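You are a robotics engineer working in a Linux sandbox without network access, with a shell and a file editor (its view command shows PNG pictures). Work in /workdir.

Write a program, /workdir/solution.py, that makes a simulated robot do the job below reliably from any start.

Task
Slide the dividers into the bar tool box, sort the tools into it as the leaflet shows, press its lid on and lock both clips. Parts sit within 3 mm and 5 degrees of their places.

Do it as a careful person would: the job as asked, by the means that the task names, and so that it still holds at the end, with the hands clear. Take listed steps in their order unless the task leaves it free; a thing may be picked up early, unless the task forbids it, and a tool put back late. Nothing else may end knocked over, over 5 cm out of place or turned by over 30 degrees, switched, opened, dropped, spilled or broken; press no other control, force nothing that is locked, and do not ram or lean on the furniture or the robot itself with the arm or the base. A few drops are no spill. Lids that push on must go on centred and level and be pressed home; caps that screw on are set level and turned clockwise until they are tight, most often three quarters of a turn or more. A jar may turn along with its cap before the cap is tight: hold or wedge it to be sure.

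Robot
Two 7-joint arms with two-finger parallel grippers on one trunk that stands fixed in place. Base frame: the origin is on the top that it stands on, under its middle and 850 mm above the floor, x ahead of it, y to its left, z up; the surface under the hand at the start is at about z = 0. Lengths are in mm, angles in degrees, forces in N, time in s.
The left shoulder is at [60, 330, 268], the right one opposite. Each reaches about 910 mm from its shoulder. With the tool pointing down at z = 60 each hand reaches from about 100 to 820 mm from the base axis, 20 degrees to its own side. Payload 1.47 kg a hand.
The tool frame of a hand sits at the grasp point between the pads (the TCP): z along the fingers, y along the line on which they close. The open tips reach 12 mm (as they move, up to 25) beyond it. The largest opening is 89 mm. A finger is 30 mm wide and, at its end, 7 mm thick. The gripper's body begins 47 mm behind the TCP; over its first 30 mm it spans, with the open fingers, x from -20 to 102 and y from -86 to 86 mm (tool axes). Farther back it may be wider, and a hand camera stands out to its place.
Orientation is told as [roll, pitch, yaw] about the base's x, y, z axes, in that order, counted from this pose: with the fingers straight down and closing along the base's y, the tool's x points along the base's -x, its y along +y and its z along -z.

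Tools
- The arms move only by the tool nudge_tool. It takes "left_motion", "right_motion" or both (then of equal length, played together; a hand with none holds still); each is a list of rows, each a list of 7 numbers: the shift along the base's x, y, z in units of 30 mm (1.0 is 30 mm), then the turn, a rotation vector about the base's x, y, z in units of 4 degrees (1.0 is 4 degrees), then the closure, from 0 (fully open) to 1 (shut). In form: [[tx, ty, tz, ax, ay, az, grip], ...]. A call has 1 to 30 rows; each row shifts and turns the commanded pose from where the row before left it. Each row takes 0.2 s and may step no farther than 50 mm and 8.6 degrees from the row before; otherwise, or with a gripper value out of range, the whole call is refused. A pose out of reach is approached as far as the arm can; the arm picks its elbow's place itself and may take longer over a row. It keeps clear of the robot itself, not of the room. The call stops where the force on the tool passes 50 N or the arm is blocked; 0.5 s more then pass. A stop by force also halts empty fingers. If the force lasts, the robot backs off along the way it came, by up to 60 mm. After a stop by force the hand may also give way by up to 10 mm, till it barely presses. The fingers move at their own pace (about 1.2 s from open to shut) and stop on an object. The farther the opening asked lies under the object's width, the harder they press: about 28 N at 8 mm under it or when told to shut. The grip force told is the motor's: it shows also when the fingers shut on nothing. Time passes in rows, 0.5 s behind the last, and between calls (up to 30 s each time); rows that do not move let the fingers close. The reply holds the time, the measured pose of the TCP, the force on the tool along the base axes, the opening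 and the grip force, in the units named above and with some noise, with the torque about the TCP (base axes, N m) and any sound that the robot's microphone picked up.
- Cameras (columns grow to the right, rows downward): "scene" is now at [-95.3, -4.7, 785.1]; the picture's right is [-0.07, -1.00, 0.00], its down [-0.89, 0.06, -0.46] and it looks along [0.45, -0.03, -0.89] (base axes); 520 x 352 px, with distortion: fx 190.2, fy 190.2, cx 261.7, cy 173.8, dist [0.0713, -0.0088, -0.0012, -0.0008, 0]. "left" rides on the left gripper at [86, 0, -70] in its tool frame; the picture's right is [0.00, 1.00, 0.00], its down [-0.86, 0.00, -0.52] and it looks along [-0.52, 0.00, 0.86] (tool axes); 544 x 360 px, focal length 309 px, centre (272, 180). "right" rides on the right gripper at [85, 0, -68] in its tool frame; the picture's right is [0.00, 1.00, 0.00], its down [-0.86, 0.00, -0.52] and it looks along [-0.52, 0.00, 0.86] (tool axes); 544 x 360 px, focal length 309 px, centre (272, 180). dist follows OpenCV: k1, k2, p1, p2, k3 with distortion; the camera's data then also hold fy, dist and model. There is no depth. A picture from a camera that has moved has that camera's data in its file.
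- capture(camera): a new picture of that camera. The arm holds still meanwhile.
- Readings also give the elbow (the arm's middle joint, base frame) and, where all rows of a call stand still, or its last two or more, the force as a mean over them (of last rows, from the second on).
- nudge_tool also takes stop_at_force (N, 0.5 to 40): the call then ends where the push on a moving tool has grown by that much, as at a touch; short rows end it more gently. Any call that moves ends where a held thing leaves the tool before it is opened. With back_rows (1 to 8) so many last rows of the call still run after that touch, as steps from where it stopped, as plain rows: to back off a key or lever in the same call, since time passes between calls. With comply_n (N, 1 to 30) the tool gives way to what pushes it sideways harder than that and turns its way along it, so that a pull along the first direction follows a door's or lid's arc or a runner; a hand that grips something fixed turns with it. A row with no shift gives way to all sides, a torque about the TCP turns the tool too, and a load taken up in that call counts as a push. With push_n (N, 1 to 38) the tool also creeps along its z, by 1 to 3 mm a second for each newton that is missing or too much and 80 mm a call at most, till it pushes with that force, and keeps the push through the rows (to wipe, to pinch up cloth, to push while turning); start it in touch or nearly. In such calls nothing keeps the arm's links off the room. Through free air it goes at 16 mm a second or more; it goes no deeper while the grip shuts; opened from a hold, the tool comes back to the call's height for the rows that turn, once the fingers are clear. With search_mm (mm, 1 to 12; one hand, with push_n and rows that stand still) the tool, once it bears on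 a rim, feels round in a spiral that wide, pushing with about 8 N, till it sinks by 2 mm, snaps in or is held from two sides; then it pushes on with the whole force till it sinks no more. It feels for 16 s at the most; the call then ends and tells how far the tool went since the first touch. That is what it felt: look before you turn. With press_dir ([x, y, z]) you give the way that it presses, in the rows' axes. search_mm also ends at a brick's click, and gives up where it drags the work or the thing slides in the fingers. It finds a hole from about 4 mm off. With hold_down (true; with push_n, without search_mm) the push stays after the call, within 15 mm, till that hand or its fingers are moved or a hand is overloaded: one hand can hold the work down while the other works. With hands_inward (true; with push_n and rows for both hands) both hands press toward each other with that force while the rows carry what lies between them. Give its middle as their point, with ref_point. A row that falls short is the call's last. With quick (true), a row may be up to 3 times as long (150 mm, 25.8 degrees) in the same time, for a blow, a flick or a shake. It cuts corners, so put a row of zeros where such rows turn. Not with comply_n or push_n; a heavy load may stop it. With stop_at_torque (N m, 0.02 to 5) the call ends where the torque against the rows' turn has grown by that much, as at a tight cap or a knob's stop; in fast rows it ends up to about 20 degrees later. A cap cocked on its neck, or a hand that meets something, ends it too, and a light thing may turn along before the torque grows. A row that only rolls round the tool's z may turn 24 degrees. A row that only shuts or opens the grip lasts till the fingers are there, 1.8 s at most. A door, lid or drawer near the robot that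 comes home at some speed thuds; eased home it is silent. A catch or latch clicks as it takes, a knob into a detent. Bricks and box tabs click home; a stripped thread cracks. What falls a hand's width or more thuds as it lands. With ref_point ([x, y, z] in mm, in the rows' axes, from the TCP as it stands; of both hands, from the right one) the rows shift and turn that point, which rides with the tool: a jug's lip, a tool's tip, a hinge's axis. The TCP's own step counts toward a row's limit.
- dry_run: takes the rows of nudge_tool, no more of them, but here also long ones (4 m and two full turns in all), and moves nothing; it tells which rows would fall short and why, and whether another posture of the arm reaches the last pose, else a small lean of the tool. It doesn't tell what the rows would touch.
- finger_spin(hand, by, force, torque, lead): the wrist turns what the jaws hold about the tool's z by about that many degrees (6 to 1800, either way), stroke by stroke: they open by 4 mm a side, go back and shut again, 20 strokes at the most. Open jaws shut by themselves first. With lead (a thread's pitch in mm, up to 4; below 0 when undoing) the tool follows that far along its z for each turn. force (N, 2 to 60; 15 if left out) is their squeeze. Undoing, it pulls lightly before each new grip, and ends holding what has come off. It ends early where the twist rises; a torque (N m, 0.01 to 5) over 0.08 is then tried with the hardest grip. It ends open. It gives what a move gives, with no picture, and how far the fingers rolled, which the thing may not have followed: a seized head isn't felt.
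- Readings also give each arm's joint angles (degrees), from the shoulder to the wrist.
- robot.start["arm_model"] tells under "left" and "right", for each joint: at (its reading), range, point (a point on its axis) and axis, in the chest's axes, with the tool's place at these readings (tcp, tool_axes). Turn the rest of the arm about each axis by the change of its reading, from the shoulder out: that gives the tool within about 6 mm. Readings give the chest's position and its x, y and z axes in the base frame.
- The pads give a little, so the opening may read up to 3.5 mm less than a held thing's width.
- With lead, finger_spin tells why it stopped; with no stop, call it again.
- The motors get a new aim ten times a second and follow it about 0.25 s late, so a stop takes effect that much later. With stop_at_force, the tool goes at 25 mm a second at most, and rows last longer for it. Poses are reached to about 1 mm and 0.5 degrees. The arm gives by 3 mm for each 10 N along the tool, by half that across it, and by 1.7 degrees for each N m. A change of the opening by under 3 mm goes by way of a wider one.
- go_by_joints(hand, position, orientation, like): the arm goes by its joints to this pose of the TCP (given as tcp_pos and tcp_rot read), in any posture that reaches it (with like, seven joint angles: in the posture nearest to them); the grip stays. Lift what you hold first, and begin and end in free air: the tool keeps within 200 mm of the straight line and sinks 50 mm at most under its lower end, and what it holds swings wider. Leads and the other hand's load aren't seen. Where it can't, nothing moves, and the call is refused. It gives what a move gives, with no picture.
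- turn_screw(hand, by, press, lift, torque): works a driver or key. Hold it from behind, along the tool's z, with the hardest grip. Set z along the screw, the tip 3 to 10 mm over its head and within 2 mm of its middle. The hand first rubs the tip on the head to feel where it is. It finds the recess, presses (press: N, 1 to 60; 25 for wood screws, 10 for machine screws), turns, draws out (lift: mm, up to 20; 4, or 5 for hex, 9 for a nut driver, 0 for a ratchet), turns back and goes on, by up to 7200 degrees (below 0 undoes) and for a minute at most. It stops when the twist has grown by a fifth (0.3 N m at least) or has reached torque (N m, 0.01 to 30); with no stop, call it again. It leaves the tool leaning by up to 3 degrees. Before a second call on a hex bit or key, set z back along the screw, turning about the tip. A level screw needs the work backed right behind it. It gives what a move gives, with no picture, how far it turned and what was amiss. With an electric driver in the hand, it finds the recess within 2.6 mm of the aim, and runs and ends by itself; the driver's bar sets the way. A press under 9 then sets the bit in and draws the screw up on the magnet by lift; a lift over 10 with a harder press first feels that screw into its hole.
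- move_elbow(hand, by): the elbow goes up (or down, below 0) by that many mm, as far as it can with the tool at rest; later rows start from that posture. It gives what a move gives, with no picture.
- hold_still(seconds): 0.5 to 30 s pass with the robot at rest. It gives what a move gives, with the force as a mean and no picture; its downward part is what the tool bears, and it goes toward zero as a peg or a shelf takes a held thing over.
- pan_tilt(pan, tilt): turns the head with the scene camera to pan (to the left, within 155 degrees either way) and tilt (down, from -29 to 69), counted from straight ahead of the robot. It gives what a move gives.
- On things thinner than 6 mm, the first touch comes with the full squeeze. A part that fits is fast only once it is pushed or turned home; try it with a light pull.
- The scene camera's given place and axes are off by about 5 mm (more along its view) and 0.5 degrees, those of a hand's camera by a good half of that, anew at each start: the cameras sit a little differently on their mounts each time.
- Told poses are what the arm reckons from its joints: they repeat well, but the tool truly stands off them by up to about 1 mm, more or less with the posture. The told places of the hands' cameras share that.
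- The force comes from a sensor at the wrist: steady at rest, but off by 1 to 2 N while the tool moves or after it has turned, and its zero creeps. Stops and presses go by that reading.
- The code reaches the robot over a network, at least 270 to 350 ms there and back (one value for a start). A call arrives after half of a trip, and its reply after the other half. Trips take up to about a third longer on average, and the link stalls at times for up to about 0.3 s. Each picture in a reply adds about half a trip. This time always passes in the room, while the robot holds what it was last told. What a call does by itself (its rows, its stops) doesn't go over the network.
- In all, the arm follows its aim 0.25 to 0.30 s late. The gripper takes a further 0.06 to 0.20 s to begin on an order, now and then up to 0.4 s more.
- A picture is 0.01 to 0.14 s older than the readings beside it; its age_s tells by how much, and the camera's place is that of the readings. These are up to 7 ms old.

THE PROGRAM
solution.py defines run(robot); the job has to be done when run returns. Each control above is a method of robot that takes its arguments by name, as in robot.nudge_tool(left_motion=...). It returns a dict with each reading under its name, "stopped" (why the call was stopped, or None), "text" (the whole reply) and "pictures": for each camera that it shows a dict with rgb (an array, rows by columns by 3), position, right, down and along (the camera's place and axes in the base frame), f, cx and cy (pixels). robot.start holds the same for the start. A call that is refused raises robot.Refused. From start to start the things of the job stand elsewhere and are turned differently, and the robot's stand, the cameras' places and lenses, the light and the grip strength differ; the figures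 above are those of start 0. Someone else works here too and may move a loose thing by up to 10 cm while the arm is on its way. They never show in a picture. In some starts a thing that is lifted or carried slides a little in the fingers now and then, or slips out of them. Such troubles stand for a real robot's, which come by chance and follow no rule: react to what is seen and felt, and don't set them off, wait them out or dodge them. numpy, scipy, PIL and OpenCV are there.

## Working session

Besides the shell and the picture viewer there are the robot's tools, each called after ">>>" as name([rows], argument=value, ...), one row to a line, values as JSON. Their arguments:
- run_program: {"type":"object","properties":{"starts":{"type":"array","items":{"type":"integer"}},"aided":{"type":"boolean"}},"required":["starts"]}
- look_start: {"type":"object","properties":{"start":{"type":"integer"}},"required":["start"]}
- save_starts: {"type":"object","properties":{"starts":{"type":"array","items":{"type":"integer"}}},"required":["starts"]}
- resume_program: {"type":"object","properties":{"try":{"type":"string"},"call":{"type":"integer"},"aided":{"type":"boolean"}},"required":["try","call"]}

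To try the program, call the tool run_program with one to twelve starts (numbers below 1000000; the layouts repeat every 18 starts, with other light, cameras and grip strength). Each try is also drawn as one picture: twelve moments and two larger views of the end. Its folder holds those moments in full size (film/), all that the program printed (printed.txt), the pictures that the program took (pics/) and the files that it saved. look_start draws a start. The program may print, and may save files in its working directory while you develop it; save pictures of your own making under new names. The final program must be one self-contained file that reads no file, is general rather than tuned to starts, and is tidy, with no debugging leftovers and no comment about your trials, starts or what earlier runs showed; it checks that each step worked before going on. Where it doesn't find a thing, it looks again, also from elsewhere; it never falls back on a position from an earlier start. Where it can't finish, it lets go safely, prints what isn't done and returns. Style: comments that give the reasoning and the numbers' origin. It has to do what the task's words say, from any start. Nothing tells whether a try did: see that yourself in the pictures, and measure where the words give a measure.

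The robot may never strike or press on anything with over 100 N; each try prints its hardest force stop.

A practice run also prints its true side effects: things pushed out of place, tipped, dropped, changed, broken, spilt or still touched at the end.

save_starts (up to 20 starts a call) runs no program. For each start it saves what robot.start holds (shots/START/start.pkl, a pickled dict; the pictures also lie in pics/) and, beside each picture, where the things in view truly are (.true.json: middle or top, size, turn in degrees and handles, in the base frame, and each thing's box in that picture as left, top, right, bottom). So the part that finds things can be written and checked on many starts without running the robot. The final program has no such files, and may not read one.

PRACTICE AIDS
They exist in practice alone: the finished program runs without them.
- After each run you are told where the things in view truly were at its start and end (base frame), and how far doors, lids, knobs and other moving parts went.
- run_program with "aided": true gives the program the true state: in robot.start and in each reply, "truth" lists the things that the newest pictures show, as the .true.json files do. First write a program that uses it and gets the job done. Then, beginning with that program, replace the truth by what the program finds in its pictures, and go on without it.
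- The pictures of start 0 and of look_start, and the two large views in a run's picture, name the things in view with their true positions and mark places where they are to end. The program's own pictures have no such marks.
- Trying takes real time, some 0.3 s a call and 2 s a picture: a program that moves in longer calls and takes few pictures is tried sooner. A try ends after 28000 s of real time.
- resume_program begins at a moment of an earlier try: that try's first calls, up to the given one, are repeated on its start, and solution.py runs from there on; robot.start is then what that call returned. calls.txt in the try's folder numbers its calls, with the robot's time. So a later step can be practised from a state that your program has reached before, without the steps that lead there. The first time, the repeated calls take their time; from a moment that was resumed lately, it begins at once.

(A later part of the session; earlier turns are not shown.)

View /tmp/m.png

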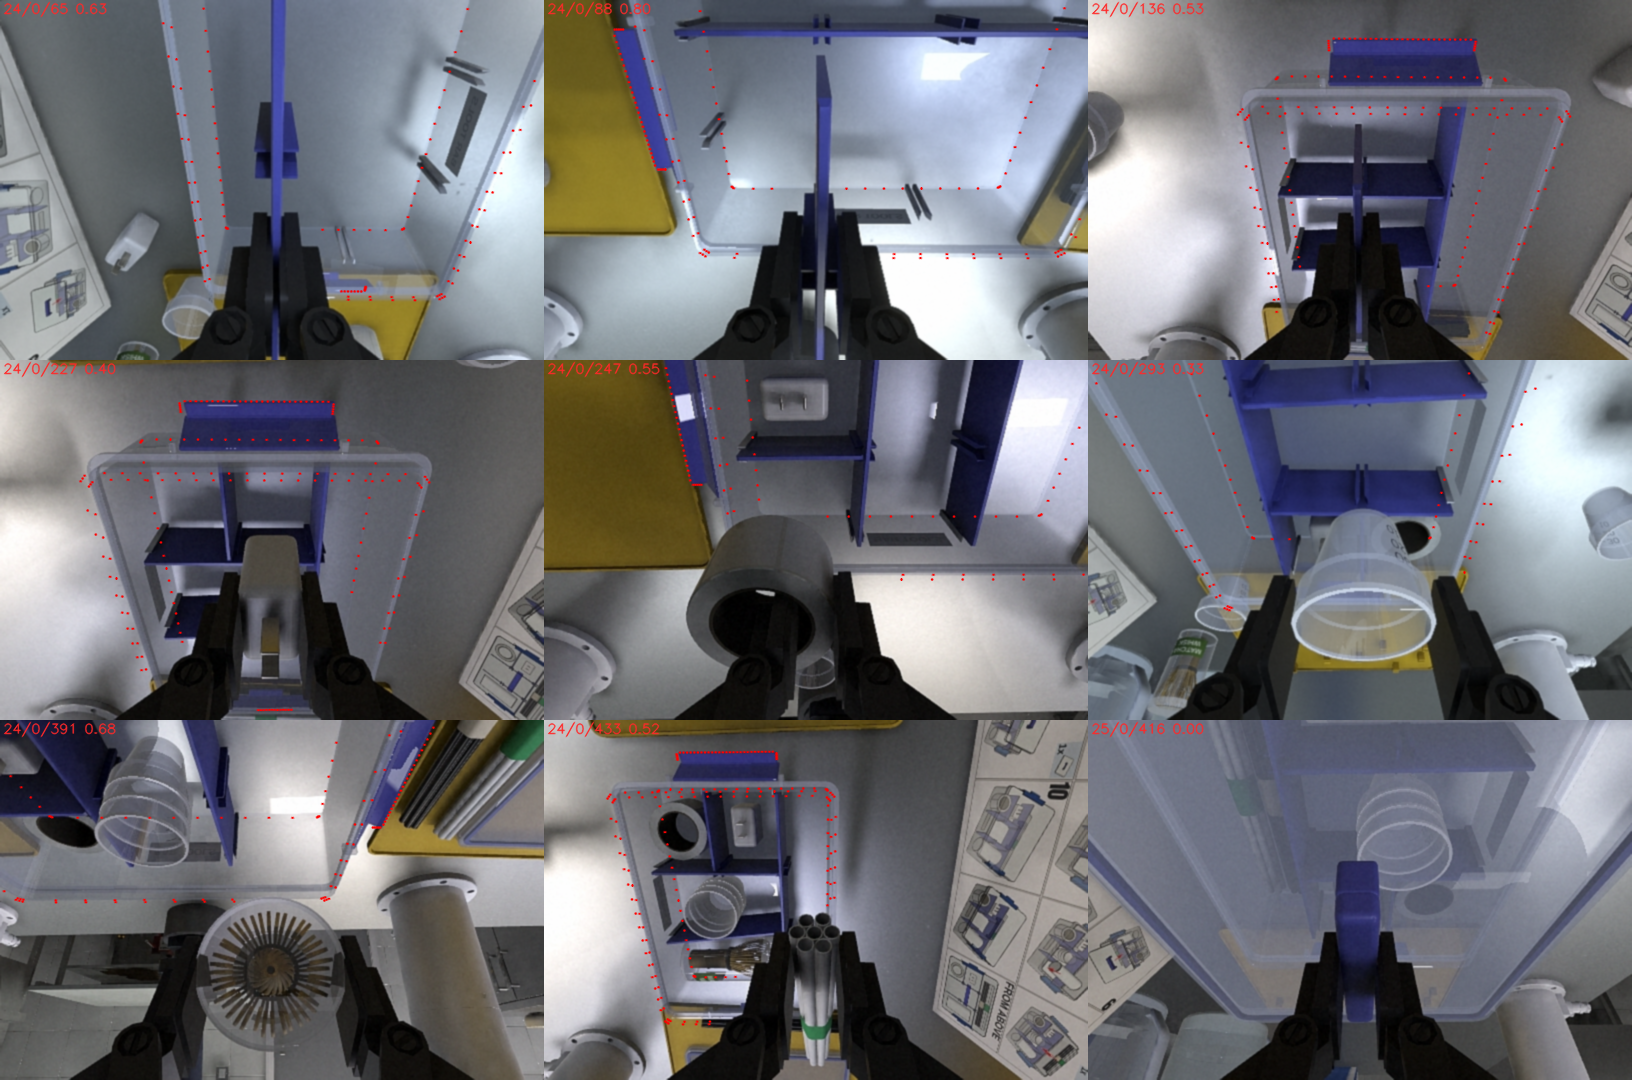

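```bash
cd /workdir/dev; wc -l p*.py dbg.py
```

```text
  107 p0_head.py
  407 p1_arm.py
  229 p2_eye.py
  412 p3_things.py
  555 p4_job.py
  110 dbg.py
 1820 total
```

```bash
cd /workdir/dev; cat p0_head.py p2_eye.py
```

```text
"""Pack the bar tool box as its leaflet shows, press the lid on and lock both clips.

Lengths are in mm, angles in degrees, forces in N.  A pose is a 4 x 4 matrix.  The box's own
frame has its origin on the table under the box's middle, x along the long side and y toward
the back, that is away from the label, as in the leaflet's view from above.
"""
import collections
import itertools

import cv2
import numpy as np
from scipy.spatial.transform import Rotation


class Trouble(Exception):
    """A step has not worked; the text says what was seen or felt."""


class Lost(Trouble):
    """The thing that was carried is no longer between the fingers."""


class NoWay(Trouble):
    """The arm cannot get to a pose with room to spare."""


# ---------------------------------------------------------------------------------------------
# Poses
# ---------------------------------------------------------------------------------------------

UP = np.array([0.0, 0.0, 1.0])
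FINGERS_DOWN = np.diag([-1.0, 1.0, -1.0])       # the tool's axes at roll = pitch = yaw = 0


def rot(axis, angle):
    """Turn about x, y or z (axis 0, 1, 2); an array of angles gives an array of matrices."""
    angle = np.radians(np.asarray(angle, float))
    i, j = (axis + 1) % 3, (axis + 2) % 3
    out = np.zeros(angle.shape + (3, 3))
    out[..., axis, axis] = 1
    out[..., i, i] = out[..., j, j] = np.cos(angle)
    out[..., j, i] = np.sin(angle)
    out[..., i, j] = -np.sin(angle)
    return out


def pose(at=(0, 0, 0), axes=None, roll=0.0, pitch=0.0, yaw=0.0):
    out = np.eye(4)
    out[:3, :3] = rot(2, yaw) @ rot(1, pitch) @ rot(0, roll) if axes is None else axes
    out[:3, 3] = at
    return out


def tool_pose(at, yaw=0.0, pitch=0.0, roll=0.0):
    return pose(at, rot(2, yaw) @ rot(1, pitch) @ rot(0, roll) @ FINGERS_DOWN)


def inverse(frame):
    return pose(-frame[:3, 3] @ frame[:3, :3], frame[:3, :3].T)


def apply(frame, points):
    return np.asarray(points, float) @ frame[:3, :3].T + frame[:3, 3]


def shifted(frame, by):
    return pose(frame[:3, 3] + by, frame[:3, :3])


def raised(frame, by):
    return shifted(frame, UP * by)


def at_height(frame, z):
    return raised(frame, z - frame[2, 3])


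def turn_of(vector):
    return Rotation.from_rotvec(vector, degrees=True).as_matrix()


def difference(start, end):
    """The shift and the rotation vector, in base axes, that lead from one pose to another."""
    turn = Rotation.from_matrix(end[:3, :3] @ start[:3, :3].T)
    return end[:3, 3] - start[:3, 3], turn.as_rotvec(degrees=True)


def heading(vector):
    return float(np.degrees(np.arctan2(vector[1], vector[0])))


def angle_between(a, b):
    return float(np.degrees(np.arccos(np.clip(np.dot(a, b), -1, 1))))


def wrap(angle, period=360.0):
    return (angle + period / 2) % period - period / 2


def length(vectors):
    return np.linalg.norm(vectors, axis=-1)


def unit(vectors):
    return vectors / np.maximum(length(vectors), 1e-9)[..., None]


# ---------------------------------------------------------------------------------------------
# Seeing.  A thing is known by the outlines of a few convex pieces.  Most things are clear or
# white and the steel table glares, so only the direction of an edge counts, not its contrast.
# Pixels and directions in a picture are complex numbers: column + i row.
# ---------------------------------------------------------------------------------------------

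# A cue tells what there is more of inside an outline than outside it: weights of red, green, blue.
ANY = None
BLUE, GREEN, YELLOW = (-0.3, -0.3, 0.6), (-0.5, 0.8, -0.3), (0.3, 0.3, -0.6)
LIGHT, DARK = (0.2, 0.2, 0.4), (-0.35, -0.35, -0.1)

# `where` picks the points of the outline that count, if not all of them do.
Piece = collections.namedtuple('Piece', 'corners cue weight where', defaults=(ANY, 1.0, None))


def ring(radius, *heights):
    turn = np.exp(2j * np.pi * np.arange(24) / 24) * radius * 1.005
    return np.array([(p.real, p.imag, z) for p in turn for z in heights])


def slab(xs, ys, zs, bevel=0.0):
    """The corners of a cuboid; a single number stands for plus and minus that much."""
    spans = [(-s, s) if np.isscalar(s) else s for s in (xs, ys, zs)]
    corners = np.array(list(itertools.product(*spans)), float)
    inward = bevel * np.sign(np.round(corners.mean(0) - corners, 6))
    return np.unique(np.vstack([corners + inward * (1 - axis) for axis in np.eye(3)]), axis=0)


def sample(image, pixels):
    flat = pixels.astype(np.complex64).reshape(len(pixels), -1)
    values = cv2.remap(image, flat.real.copy(), flat.imag.copy(), cv2.INTER_LINEAR)
    return values.reshape(pixels.shape + image.shape[2:])


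class View:
    """A picture and its camera; `mount` corrects the camera's told pose and may be improved."""

    def __init__(self, picture, mount=np.eye(4), hidden=()):
        self.rgb = cv2.GaussianBlur(picture['rgb'].astype(np.float32), (0, 0), 0.8)
        axes = np.array([picture['right'], picture['down'], picture['along']]).T
        self.told = pose(picture['position'], Rotation.from_matrix(axes).as_matrix())
        self.mount = mount
        self.focal, self.centre = picture['f'], picture['cx'] - 0.5 + 1j * (picture['cy'] - 0.5)
        self.dist = picture.get('dist')
        # Most of any picture is plain, so the median slope is that of the grain.
        self.grain = max(float(np.median(length(self.rgb[:, 2:] - self.rgb[:, :-2]))) / 2, 0.8)
        self.open = np.pad(np.ones(np.subtract(self.rgb.shape[:2], 8), np.uint8), 4)
        for ball in hidden:
            at, size = self.project(ball[:3]), (ball[3] + 6) * self.scale(ball[:3])
            if abs(at) < 2000:
                cv2.circle(self.open, (int(at.real), int(at.imag)), int(size), 0, -1)

    def project(self, points, mount=None):
        local = apply(inverse(self.told @ (self.mount if mount is None else mount)), points)
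        p = (local[..., 0] + 1j * local[..., 1]) / np.maximum(local[..., 2], 1)
        if self.dist is not None:
            k1, k2, p1, p2, k3 = self.dist
            r2, skew = np.minimum(abs(p) ** 2, 2.5), p2 + 1j * p1
            p = p * (1 + r2 * (k1 + r2 * (k2 + r2 * k3))) + 2 * skew * r2 + np.conj(skew) * p * p
        return self.centre + self.focal * p

    def scale(self, point):
        """Pixels to the millimetre."""
        return self.focal / max((point - self.told[:3, 3]) @ self.told[:3, 2], 30)

    def shows(self, pixels):
        return sample(self.open, pixels) > 0

    def outline(self, piece, frame):
        """Points of a piece's outline that are in view, their pixels and outward directions."""
        pixels = self.project(apply(frame, piece.corners))
        start = cv2.convexHull(np.float32([pixels.real, pixels.imag]).T, returnPoints=False)[:, 0]
        end = np.roll(start, -1)
        sides = pixels[end] - pixels[start] + 1e-6
        counts = (24 / len(sides) + 48 * abs(sides) / abs(sides).sum()).astype(int)
        side = np.repeat(np.arange(len(sides)), counts)
        share = np.concatenate([np.arange(1, n + 1) / (n + 1) for n in counts])[:, None]
        points = piece.corners[start[side]] * (1 - share) + piece.corners[end[side]] * share
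        pixels, outward = self.project(apply(frame, points)), -1j * sides[side] / abs(sides[side])
        counted = piece.where(points) if piece.where else np.ones(len(points), bool)
        shown = self.shows(pixels) & counted
        return points[shown], pixels[shown], outward[shown], piece.weight / max(counted.sum(), 8)

    def slopes(self, cue, pixels, outward):
        """How steep the picture is across an outline, and from 0 to 1 how like an edge."""
        steps = outward[..., None] * np.array([-0.7 + 1j, -0.7 - 1j, 0.7 + 1j, 0.7 - 1j])
        a, b, c, d = np.moveaxis(sample(self.rgb, pixels[..., None] + steps), -2, 0)
        across, along = (a + b - c - d) / 2.8, (a + c - b - d) / 4
        across, along = [length(s) if cue is ANY else s @ cue for s in (across, along)]
        across = np.maximum(across, 0)
        return across, across ** 4 / (across ** 4 + (3 * along) ** 4 + (2 * self.grain) ** 4)

    def flow(self, cue, blur):
        """Each pixel's edge direction, shorter where it is faint; doubled if it has no sign."""
        image = self.rgb if cue is ANY else self.rgb @ np.float32(cue)
        dx, dy = (cv2.Sobel(image, -1, *order, scale=-1 / 8) for order in ((1, 0), (0, 1)))
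        if cue is ANY:
            xx, xy, yy = (cv2.transform(a * b, np.ones((1, 3)))
                          for a, b in ((dx, dx), (dx, dy), (dy, dy)))
            parts, faint = (xx - yy, 2 * xy, xx + yy), 4 * self.grain ** 2
        else:
            parts, faint = (dx, dy, cv2.magnitude(dx, dy)), self.grain
        x, y, size = (cv2.GaussianBlur(part, (0, 0), blur) for part in parts)
        return cv2.merge([x / (size + faint), y / (size + faint)])


def agreement(pieces, frame, views):
    """The share of a thing's outlines on which the pictures have a fitting edge."""
    found = shown = 0.0
    for view, piece in itertools.product(views, pieces):
        points, pixels, outward, weight = view.outline(piece, frame)
        if len(points):
            near = np.array([-1, 0, 1]) * max(0.7, 0.5 * view.scale(frame[:3, 3]))
            like = view.slopes(piece.cue, pixels[:, None] + outward[:, None] * near,
                               outward[:, None])[1]
            found += weight * like.max(1).sum()
            shown += weight * len(points)
    return found / max(shown, 0.35 * sum(piece.weight for piece in pieces))


def fit(pieces, frame, views, free=(0, 1, 5), mount=None, reaches=(4, 2.5, 1.5, 1.5)):
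    """Draw a thing's outlines onto the nearest edges, looking so many mm to either side.

    `free` lists what may change: shifts along (0 to 2) and turns about (3 to 5) the base's
    axes.  A `mount` that is given is improved too, in place.
    """
    def changed(values):
        change = np.zeros(12)
        change[unknown] = values
        return (pose(frame[:3, 3] + change[:3], turn_of(change[3:6]) @ frame[:3, :3]),
                None if mount is None else pose(change[6:9], turn_of(change[9:])))

    def misfit(values):
        moved, remount = changed(values)
        return np.concatenate([((view.project(apply(moved, points), remount) - edge) / outward).real
                               for view, points, edge, outward, _ in matches])

    unknown = list(free) + ([] if mount is None else list(range(6, 12)))
    # How far off the first guess may be; the last six are the scatter of the cameras' mounts.
    spread = np.array([3, 3, 3, 4, 4, 4, 2.5, 2.5, 5, 0.3, 0.3, 0.3])[unknown]
    values = np.zeros(len(unknown))
    if mount is not None:
        values[-6:] = np.concatenate(difference(np.eye(4), mount))
    for reach in reaches:
        matches = []
        for view in views:
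            found = [nearest_edges(view, piece, changed(values)[0], reach) for piece in pieces]
            if any(found):
                matches.append((view, *map(np.concatenate, zip(*filter(None, found)))))
        if not matches:
            break
        weight, off = np.concatenate([match[-1] for match in matches]), misfit(values)
        slope = np.array([misfit(values + step) - off for step in np.eye(len(values)) / 20]).T * 20
        for tolerance in np.array([1, 0.7, 0.5, 0.5]) * reach:
            pull = 40 * slope.T * weight / (1 + (off / tolerance) ** 2)
            step = -np.linalg.solve(pull @ slope + np.diag(spread ** -2.0),
                                    pull @ off + values / spread ** 2)
            values, off = values + step, off + slope @ step
        if mount is not None:
            mount[:] = changed(values)[1]
    return changed(values)[0]


def nearest_edges(view, piece, frame, reach):
    points, pixels, outward, weight = view.outline(piece, frame)
    if not len(points):
        return None
    steps = np.linspace(-1, 1, 21)
    reach = max(reach * view.scale(frame[:3, 3]), 2.0)
    steep, like = view.slopes(piece.cue, pixels[:, None] + outward[:, None] * reach * steps,
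                              outward[:, None])
    before, middle, after = steep[:, :-2], steep[:, 1:-1], steep[:, 2:]
    merit = (middle >= np.maximum(before, after)) * like[:, 1:-1]
    best = np.arange(len(points)), (merit * np.sqrt(middle) * (1.5 - steps[1:-1] ** 2)).argmax(1)
    peak = steps[1:-1][best[1]] + 0.05 * (after - before)[best] / np.maximum(
        (2 * middle - before - after)[best], 1e-3)
    return points, pixels + outward * reach * peak.clip(-1, 1), outward, weight * merit[best]


def search(pieces, start, views, radius, turns=(0,), count=1, step=3.0):
    """The likeliest poses of a thing, shifted level from `start` and turned by one of `turns`.

    The pictures' edges are laid onto the level of each piece's top, where those of the thing
    coincide, and the piece's plan is slid over them.
    """
    plans = [piece.corners @ start[:3, :3].T for piece in pieces]
    rim = int(max(length(plan[:, :2]).max() for plan in plans) / step) + 2
    nx, ny = (np.broadcast_to(radius, 2) // step).astype(int)
    grid = np.mgrid[-nx - rim:nx + rim + 1, -ny - rim:ny + rim + 1, 0:1][..., 0].transpose(1, 2, 0)
    layers = []
    for piece, plan in zip(pieces, plans):
        power = 2 if piece.cue is ANY else 1
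        hull = cv2.convexHull(np.float32(plan[:, :2]))[:, 0] @ [1, 1j]
        top = np.mean([plan[abs(plan @ [1, 1j, 0] - corner) < 0.5, 2].max() for corner in hull])
        level = grid * step + start[:3, 3] + UP * top
        total, seen = 0, 0
        for view in views:
            pixels = view.project(level)
            flow = view.flow(piece.cue, max(0.5 * step * view.focal / view.told[2, 3], 0.6))
            x_axis = np.gradient(pixels, axis=0) + 1j * np.gradient(pixels, axis=1)
            shown = view.shows(pixels)
            total += shown * (sample(flow, pixels) @ [1, -1j]) * (x_axis / abs(x_axis)) ** power
            seen += shown
        sides = np.roll(hull, -1) - hull
        marks = np.array([(corner + side * (k + 0.5) / n, -1j * side / abs(side))
                          for corner, side in zip(hull, sides)
                          for n in [1 + int(20 * abs(side) / abs(sides).sum())] for k in range(n)])
        if piece.where:
            points = [(p.real, p.imag, top) for p in marks[:, 0]]
            marks = marks[piece.where(points @ start[:3, :3])]
        edges = total / (seen + 0.3) * piece.weight / max(len(marks), 1)
        layers.append((np.float32(edges.real), np.float32(edges.imag), power, marks))
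    best = np.full((2 * nx + 1, 2 * ny + 1), -np.inf, np.float32)
    best_turn = np.zeros_like(best)
    for turn in turns:
        votes = np.zeros_like(best)
        for real, imag, power, marks in layers:
            for point, outward in marks * np.exp(1j * np.radians(turn)):
                i, j = rim + round(point.real / step), rim + round(point.imag / step)
                window, wanted = np.s_[i:i + 2 * nx + 1, j:j + 2 * ny + 1], complex(outward ** power)
                votes += real[window] * wanted.real + imag[window] * wanted.imag
        best_turn[votes > best] = turn
        best = np.maximum(best, votes)
    peaks = np.argwhere(best == cv2.dilate(best, np.ones((7, 7))))
    peaks = peaks[np.argsort(-best[tuple(peaks.T)])[:count]]
    return [pose(start[:3, 3] + step * np.array([i - nx, j - ny, 0]),
                 rot(2, best_turn[i, j]) @ start[:3, :3]) for i, j in peaks]
```

```bash
cd /workdir/dev; cat p1_arm.py
```

```text
# ---------------------------------------------------------------------------------------------
# The room, as far as the arms have to keep clear of it
# ---------------------------------------------------------------------------------------------

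def block(x, y, top, half_x=0.0, half_y=0.0, radius=0.0, yaw=0.0, foot=-100.0):
    """An upright block with rounded corners; with a radius alone it is a cylinder."""
    return [x, y, np.cos(np.radians(yaw)), np.sin(np.radians(yaw)), half_x, half_y, radius,
            foot, top]


def blocks_in(frame, parts):
    """Blocks (x, y, top, half_x, half_y) that are given in the frame of an upright thing."""
    return [block(*apply(frame, part[:3]), *part[3:], yaw=heading(frame[:, 0])) for part in parts]


class Room:
    """Named groups of blocks above the table."""

    def __init__(self):
        # The robot's own camera mast: a round foot, a plate and a pole that leans backward.
        pole = [block(-0.13 * (z - 100), 0, z + 45, radius=26, foot=z - 45)
                for z in range(140, 800, 90)]
        self.groups = {'mast': [block(0, 0, 90, radius=48), block(-19, 0, 108, 91, 25, foot=85),
                                block(-95, 0, 860, radius=70, foot=720)] + pole}
        self.ground = [block(0, 0, 0, radius=3000)]     # the table and what is nearly as low

    def gaps(self, balls, ignore=(), extra=()):
        """Distance from each ball (x, y, z, radius) to the nearest block."""
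        rows = [b for name, group in self.groups.items() if name not in ignore for b in group]
        return self.gaps_to(balls, rows + list(extra))

    @staticmethod
    def gaps_to(balls, blocks):
        x, y, cos, sin, half_x, half_y, radius, foot, top = np.array(blocks).T
        dx, dy, z = balls[..., :1] - x, balls[..., 1:2] - y, balls[..., 2:3]
        along, across = abs(dx * cos + dy * sin) - half_x, abs(dy * cos - dx * sin) - half_y
        side = (np.hypot(np.maximum(along, 0), np.maximum(across, 0))
                + np.minimum(np.maximum(along, across), 0) - radius)
        over = np.maximum(z - top, foot - z)
        gap = (np.hypot(np.maximum(side, 0), np.maximum(over, 0))
               + np.minimum(np.maximum(side, over), 0))
        return gap.min(-1) - balls[..., 3]


# ---------------------------------------------------------------------------------------------
# The arms
# ---------------------------------------------------------------------------------------------

WIDEST = 89.0
# The links with all joints at zero, worked out from robot.start["arm_model"].
UPPER_ARM = np.array([52.5, 0.0, 293.05])
FOREARM = np.array([-77.5, 0.0, 342.55])
WRIST_TO_TCP = np.array([-76.0, 0.0, 246.9])
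TOOL_ON_FLANGE = np.diag([-1.0, -1.0, 1.0])
ELBOW, WRIST = 2, 7                             # rows of Arm.links()
PARKED = np.array([-50.0, -38, 0, 120, 0, 98, 0])       # folded to its own side, hand 410 high


def tip_reach(width):
    """How far the tips stand beyond the TCP: the fingers swing on links 54.7 long."""
    return np.sqrt(54.7 ** 2 - (width / 2 - 9) ** 2) - 29.3


def hand_balls(width):
    """The hand as balls in the tool's frame, measured in pictures from the other hand."""
    tip, half = tip_reach(width), width / 2
    side = [(x, half + 3.5, tip - up, 3.5) for x in (-12, 0, 12) for up in (3.5, 14, 25, 36)]
    side += [(x, half + 8, tip - up, 5.5) for x in (-4, 4) for up in (15, 24, 33)]
    side += [(x, half + out, tip - up, 7) for x in (-8, 8)
             for out, up in ((10, 45), (18, 54), (27, 62))]
    side += [(0, 46 + 0.72 * half, -43 - 0.45 * half, 9), (0, 38 + 0.86 * half, tip - 66, 8)]
    side += [(0, y, z, r) for z, r in ((-67, 21), (-90, 27), (-118, 34)) for y in (10, 53 - r)]
    middle = [(-39, 0, -88, 19), (-39, 0, -108, 19),            # the box on the hand's back
              (88, 0, -72, 21), (62, 0, -92, 10),               # the camera and its stalk
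              (0, 0, -160, 42), (0, 0, -200, 44)]
    return np.array(side + [(x, -y, z, r) for x, y, z, r in side] + middle, float)


def place_balls(frames, balls):
    """Balls given in a frame, in base axes; frames may be an array of poses."""
    middle = balls[:, :3] @ np.swapaxes(frames[..., :3, :3], -1, -2) + frames[..., None, :3, 3]
    return np.concatenate([middle, np.broadcast_to(balls[:, 3:], middle.shape[:-1] + (1,))], -1)


def ball_gap(some, others):
    apart = length(some[..., :, None, :3] - others[..., None, :, :3])
    return (apart - some[..., :, None, 3] - others[..., None, :, 3]).min((-1, -2))


class Arm:
    """One arm: its readings, its postures and its moves."""

    def __init__(self, robot, name, room):
        self.robot, self.name, self.room = robot, name, room
        model = robot.start['arm_model'][name]
        self.side = 1 if name == 'left' else -1
        self.shoulder = np.add(model['point'][0], robot.start['chest position'])
        self.limits = np.array(model['range']).T
        # The left arm counts its four rolling joints the other way round.
        self.signs = np.array([-self.side, 1] * 3 + [-self.side])
        self.other = None
        self.closure = 0.0
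        self.heard = ''             # sounds since this was last cleared
        self.load = None            # what the hand carries, as balls in the tool's frame
        self.read(robot.start)
        self.aim = self.pose        # the commanded pose, from which the next rows count
        self.camera = inverse(self.pose) @ View(robot.start['pictures'][name]).told
        self.trail = []             # the last postures: they lead back out of a tight spot
        self.mount = np.eye(4)      # from the camera's told pose to its true one

    def read(self, reply):
        roll, pitch, yaw = reply[self.name + '_tcp_rot']
        self.pose = tool_pose(reply[self.name + '_tcp_pos'], yaw, pitch, roll)
        self.joints = np.array(reply[self.name + '_joint angles'], float)
        self.width = reply[self.name + '_width']
        self.squeeze = reply[self.name + '_finger_force']

    def take(self, reply):
        width = self.width
        self.read(reply)
        self.other.read(reply)
        self.heard += ' '.join(line for line in reply['text'].split('\n') if 'heard' in line)
        fell_short = 'out of reach' in reply['text']
        if reply['stopped'] or fell_short:
            self.aim = self.pose
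        # Fingers that have lost their thing run on freely to the opening that was asked for.
        empty = self.squeeze < 2 or self.width < (1 - self.closure) * WIDEST + 1.2
        if self.load is not None and (empty or 'left the tool' in reply['text']):
            self.let_go(width + 6)
            raise Lost(f'it slipped out of the {self.name} hand')
        if fell_short:
            raise NoWay(f'the {self.name} arm fell short')
        return reply

    # Kinematics

    def links(self, joints):
        """The arm as balls from the upper arm to the wrist, and the tool's pose."""
        q = np.asarray(joints) * self.signs
        upper = rot(2, q[..., 0]) @ rot(1, q[..., 1]) @ rot(2, q[..., 2])
        fore = upper @ rot(1, q[..., 3])
        last = fore @ rot(2, q[..., 4]) @ rot(1, q[..., 5])
        elbow = self.shoulder + upper @ UPPER_ARM
        wrist = elbow + fore @ FOREARM
        middles = [self.shoulder + upper @ (UP * z) for z in (100, 200)] + [elbow]
        middles += [elbow + fore @ np.array([-77.5, 0, z]) for z in (60, 130, 200, 270)]
        middles += [wrist, wrist + last @ np.array([-70.0, 0, 10])]
        radii = np.array([70, 65, 85, 65, 55, 55, 60, 65, 52.0])[:, None]
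        middles = np.stack(middles, -2)
        balls = np.concatenate([middles, np.broadcast_to(radii, middles.shape[:-1] + (1,))], -1)
        tool = np.tile(np.eye(4), q.shape[:-1] + (1, 1))
        tool[..., :3, :3] = last @ rot(2, q[..., 6]) @ TOOL_ON_FLANGE
        tool[..., :3, 3] = wrist + last @ WRIST_TO_TCP
        return balls, tool

    def postures(self, goal):
        """All postures that reach a pose, solved in closed form for each angle of joint 7."""
        q7 = np.arange(-172.0, 173, 2)
        last = goal[:3, :3] @ TOOL_ON_FLANGE @ rot(2, -q7)
        span = goal[:3, 3] - last @ WRIST_TO_TCP - self.shoulder
        a, b = length(UPPER_ARM), length(FOREARM)
        found = []
        with np.errstate(invalid='ignore', divide='ignore'):
            q4 = np.degrees(np.arccos(((span ** 2).sum(1) - a * a - b * b) / (2 * a * b))
                            + np.arctan2(*UPPER_ARM[::2]) - np.arctan2(*FOREARM[::2]))
            in_fore = rot(1, -q4) @ UPPER_ARM + FOREARM
            in_last = np.einsum('nji,nj->ni', last, span)
            first = np.degrees(np.arcsin(-in_last[:, 1] / in_fore[:, 0]))
            for q5, sign in itertools.product((first, wrap(180 - first)), (1, -1)):
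                q6 = np.degrees(np.arctan2(in_fore[:, 0] * np.cos(np.radians(q5)), in_fore[:, 2])
                                - np.arctan2(in_last[:, 0], in_last[:, 2]))
                upper = last @ rot(1, -q6) @ rot(2, -q5) @ rot(1, -q4)
                q1 = np.degrees(np.arctan2(sign * upper[:, 1, 2], sign * upper[:, 0, 2]))
                q2 = sign * np.degrees(np.arccos(np.clip(upper[:, 2, 2], -1, 1)))
                q3 = np.degrees(np.arctan2(sign * upper[:, 2, 1], -sign * upper[:, 2, 0]))
                found.append(np.stack([q1, q2, q3, q4, q5, wrap(q6), q7], 1))
        found = np.vstack(found) * self.signs
        # Upper arm and forearm are never rolled over: getting there would swing the hand widely.
        plain = (abs(found[:, [0, 2, 4]]) < (125, 100, 125)).all(1)
        return found[plain & (self.margin(found) > 2)]

    def margin(self, joints):
        return np.minimum(joints - self.limits[0], self.limits[1] - joints).min(-1)

    def body(self, joints=None):
        balls, tool = self.links(self.joints if joints is None else joints)
        return np.vstack([balls, place_balls(tool, hand_balls(self.width))])

    def column(self):
        return [block(*self.shoulder[:2], top, radius=radius, foot=foot)
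                for foot, top, radius in ((0, 12, 64), (0, 170, 50), (170, 330, 75))]

    def columns(self):
        return self.column() + self.other.column()

    def link_gap(self, balls):
        """Least distance of the links to the room, the table and the two arms' columns."""
        outer = balls[..., ELBOW + 3:, :]
        return np.minimum.reduce([self.room.gaps(balls[..., :ELBOW + 3, :]).min(-1),
                                  self.room.gaps(outer, extra=self.columns()).min(-1),
                                  (balls[..., 2] - balls[..., 3]).min(-1)])

    def hand_gap(self, frames, width, ignore=(), load=None):
        """Least distance of the hand, and of its load, to the room."""
        balls = hand_balls(width) if load is None else np.vstack([hand_balls(width), load])
        balls = place_balls(frames, balls)
        # Heights are known much better than places, so a little room above the ground will do.
        return np.minimum(self.room.gaps(balls, ignore, self.columns()),
                          12 * Room.gaps_to(balls, self.room.ground)).min(-1)

    def plan(self, path, other_joints=PARKED):
        """(cost, posture at path[0]) from which the arm best follows a path of nearby poses."""
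        other = self.other.body(other_joints)
        first = self.postures(path[0])
        hands = place_balls(np.array(path), hand_balls(WIDEST))
        # The robot lets a hand come no nearer than about 55 to the other arm's column.
        if not len(first) or Room.gaps_to(hands, self.other.column()).min() < 58:
            return np.inf, None
        first = joints = first[np.argsort(self.strain(first))[:90:3]]
        worst = np.zeros(len(first))
        for index, goal in enumerate(path):
            if index:
                options = self.postures(goal)
                if not len(options):
                    return np.inf, None
                steps = length(joints[:, None] - options)
                joints = options[steps.argmin(1)]
                worst = np.where(steps.min(1) > 90, np.inf, worst)
            balls = self.links(joints)[0]
            apart = np.minimum(ball_gap(balls, other), ball_gap(hands[index], other))
            gap = np.minimum(self.link_gap(balls), apart - 10)
            cost = self.strain(joints) + np.maximum(50 - gap, 0) / 12
            worst = np.maximum(worst, np.where(gap < 8, np.inf, cost))
        return worst.min(), first[worst.argmin()]

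    def strain(self, joints):
        """Small with the elbow on top, the joints far from their stops and the arm bent."""
        return ((joints[..., 2] / 60) ** 2 + (joints[..., 4] / 80) ** 2
                + (joints[..., 6] / 250) ** 2 + (np.maximum(25 - self.margin(joints), 0) / 10) ** 2
                + (np.maximum(60 - joints[..., 3], 0) / 15) ** 2
                + (np.maximum(joints[..., 0] - 55, 0) / 25) ** 2
                + (np.minimum(joints[..., 5] - 15, 0) / 40) ** 2)

    def way_gap(self, start, end):
        """Room to spare while the joints run evenly from one posture to another."""
        count = int(abs(end - start).max() / 4) + 3
        balls, tools = self.links(np.linspace(start, end, count))
        hand = place_balls(tools, hand_balls(self.width)[::3])
        gap = np.minimum.reduce([
            self.link_gap(balls), self.hand_gap(tools, self.width, load=self.load),
            ball_gap(np.concatenate([balls, hand], 1), self.other.body()),
            ball_gap(hand, balls[:, :ELBOW + 1])])
        # Ends that are themselves near something must not rule the way out.
        share = np.linspace(0, 1, count)
        wanted = np.minimum(25, np.minimum(gap[0] - 4 + 40 * share, gap[-1] - 4 + 40 * share[::-1]))
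        return (gap - wanted).min()

    def outward(self, point):
        """The yaw that puts the camera on the side away from the shoulder: joint 7 is then 0."""
        return heading(np.asarray(point)[:2] - self.shoulder[:2]) + 180

    def ways(self, joints):
        """Clear chains of postures that end in this one, the most direct first."""
        if self.way_gap(self.joints, joints) >= 0:
            yield [joints]
        stops = []
        for rise, share in itertools.product((80, 160, 250), (0.5, 0.0, 1.0)):
            like = self.joints + share * (joints - self.joints)
            options = self.postures(raised(self.links(like)[1], rise))
            if len(options):
                stops.append(options[length(options - like).argmin()])
        for swing, q7 in itertools.product((35, 0, 60, -40), (self.joints[6], joints[6])):
            stops.append(np.array([swing, -35, 0, 122, 0, 93, q7]))     # folded, hand 360 high
        stops += self.trail
        chains = [[self.joints]]
        while chains:
            shorter, unreached, chains = chains, [], []
            for stop in stops:
                chain = next((c for c in shorter if self.way_gap(c[-1], stop) >= 0), None)
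                if chain is None:
                    unreached.append(stop)
                    continue
                chains.append(chain + [stop])
                if self.way_gap(stop, joints) >= 0:
                    yield chain[1:] + [stop, joints]
            stops = unreached

    # Moves

    def travel(self, goal, joints=None):
        """Go through free air by the joints."""
        if joints is None:
            cost, joints = self.plan([goal])
            if not np.isfinite(cost):
                raise NoWay(f'the {self.name} arm does not reach {goal[:3, 3].round()}')
        for _ in range(3):
            began = self.joints
            for chain in itertools.islice(self.ways(joints), 6):
                try:
                    for stop in chain:
                        self.swing(stop, goal if stop is joints else self.links(stop)[1])
                    return
                except self.robot.Refused:
                    if abs(self.joints - began).max() > 1:
                        break
            else:
                break
        raise NoWay(f'the {self.name} arm finds no clear way to {goal[:3, 3].round()}')

    def swing(self, joints, goal):
        """One even run of the joints, halved while it bulges more than go_by_joints allows."""
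        track = self.links(np.linspace(self.joints, joints, 11))[1]
        points = track[:, :3, 3]
        bulge = length(points - np.linspace(points[0], points[-1], 11)).max()
        if bulge > 150 or points[:, 2].min() < min(points[0, 2], points[-1, 2]) - 35:
            self.swing((self.joints + joints) / 2, track[5])
        angles = Rotation.from_matrix(goal[:3, :3] @ FINGERS_DOWN).as_euler('xyz', degrees=True)
        reply = self.robot.go_by_joints(hand=self.name, position=goal[:3, 3].tolist(),
                                        orientation=angles.tolist(), like=joints.tolist())
        self.aim, self.trail = goal, [self.joints] + self.trail[:4]
        if self.take(reply)['stopped']:
            raise Trouble(reply['stopped'])

    def rows(self, path, step):
        """Rows along a path of poses, each at most `step` mm and 8 degrees long."""
        rows = []
        for start, end in zip(path, path[1:]):
            shift, turn = difference(start, end)
            count = int(max(length(shift) / step, length(turn) / min(8, step))) + 1
            rows += [(shift / count / 30).tolist() + (turn / count / 4).tolist()
                     + [self.closure]] * count
        return rows

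    def send(self, rows, **options):
        return self.take(self.robot.nudge_tool(**{self.name + '_motion': rows}, **options))

    def move(self, *path, step=30.0, **options):
        """Go along straight lines.  Returns False if a stop ended the move."""
        rows = self.rows((self.aim,) + path, step)
        self.aim = path[-1]
        for first in range(0, len(rows), 30):
            if self.send(rows[first:first + 30], **options)['stopped']:
                return False
        return True

    def steer(self, goal, step=30.0, **options):
        """Like move, but makes up for the present offset between the aim and the true pose."""
        shift, turn = difference(self.pose, goal)
        aim = pose(self.aim[:3, 3] + shift, turn_of(turn) @ self.aim[:3, :3])
        return self.move(aim, step=step, **options)

    def feel(self, goal, force, step=5.0):
        """Go toward a pose until something resists; returns the distance that is left."""
        left = np.inf
        for _ in range(4):
            if self.steer(goal, step, stop_at_force=force):
                return 0.0
            # A thing that slides in the fingers jolts the wrist too, but not twice at one spot.
            before, left = left, length(difference(self.pose, goal)[0])
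            if left < 5 or before - left < 1.5:
                break
        return left

    def grip(self, width):
        self.closure = float(np.clip(1 - width / WIDEST, 0, 1))
        self.send([[0.0] * 6 + [self.closure]])

    def let_go(self, width):
        self.load = None
        self.grip(width)

    def park(self):
        if abs(self.joints - PARKED).max() > 10:
            self.travel(self.links(PARKED)[1], PARKED)

    # Looking

    def view(self):
        picture = self.robot.capture(camera=self.name)['pictures'][self.name]
        hidden = hand_balls(self.width)[:-6]
        if self.load is not None:
            hidden = np.vstack([hidden, self.load])
        return View(picture, self.mount, place_balls(self.pose, hidden))

    def look(self, target, distance, spins=range(0, 360, 30), tilts=(0, 15, 30, 45)):
        """A picture of a point, from as straight above it as the room allows."""
        if self.load is None and self.width < WIDEST - 4:
            self.grip(WIDEST)
        self.other.park()
        for tilt in tilts:
            goals = np.array([pose(target, rot(2, toward) @ rot(1, tilt) @ rot(2, spin - toward))
                              @ pose(UP * distance, roll=180) @ inverse(self.camera)
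                              for toward in (range(0, 360, 60) if tilt else [0]) for spin in spins])
            options = []
            for goal in goals[self.hand_gap(goals, self.width, load=self.load) > 25]:
                cost, joints = self.plan([goal])
                if cost < 9:
                    options.append((cost + abs(joints - self.joints).max() / 100, goal, joints))
            for _, goal, joints in sorted(options, key=lambda option: option[0])[:3]:
                try:
                    self.travel(goal, joints)
                    return self.view()
                except NoWay:
                    continue
        raise NoWay(f'the {self.name} camera cannot be brought over {np.round(target)}')
```

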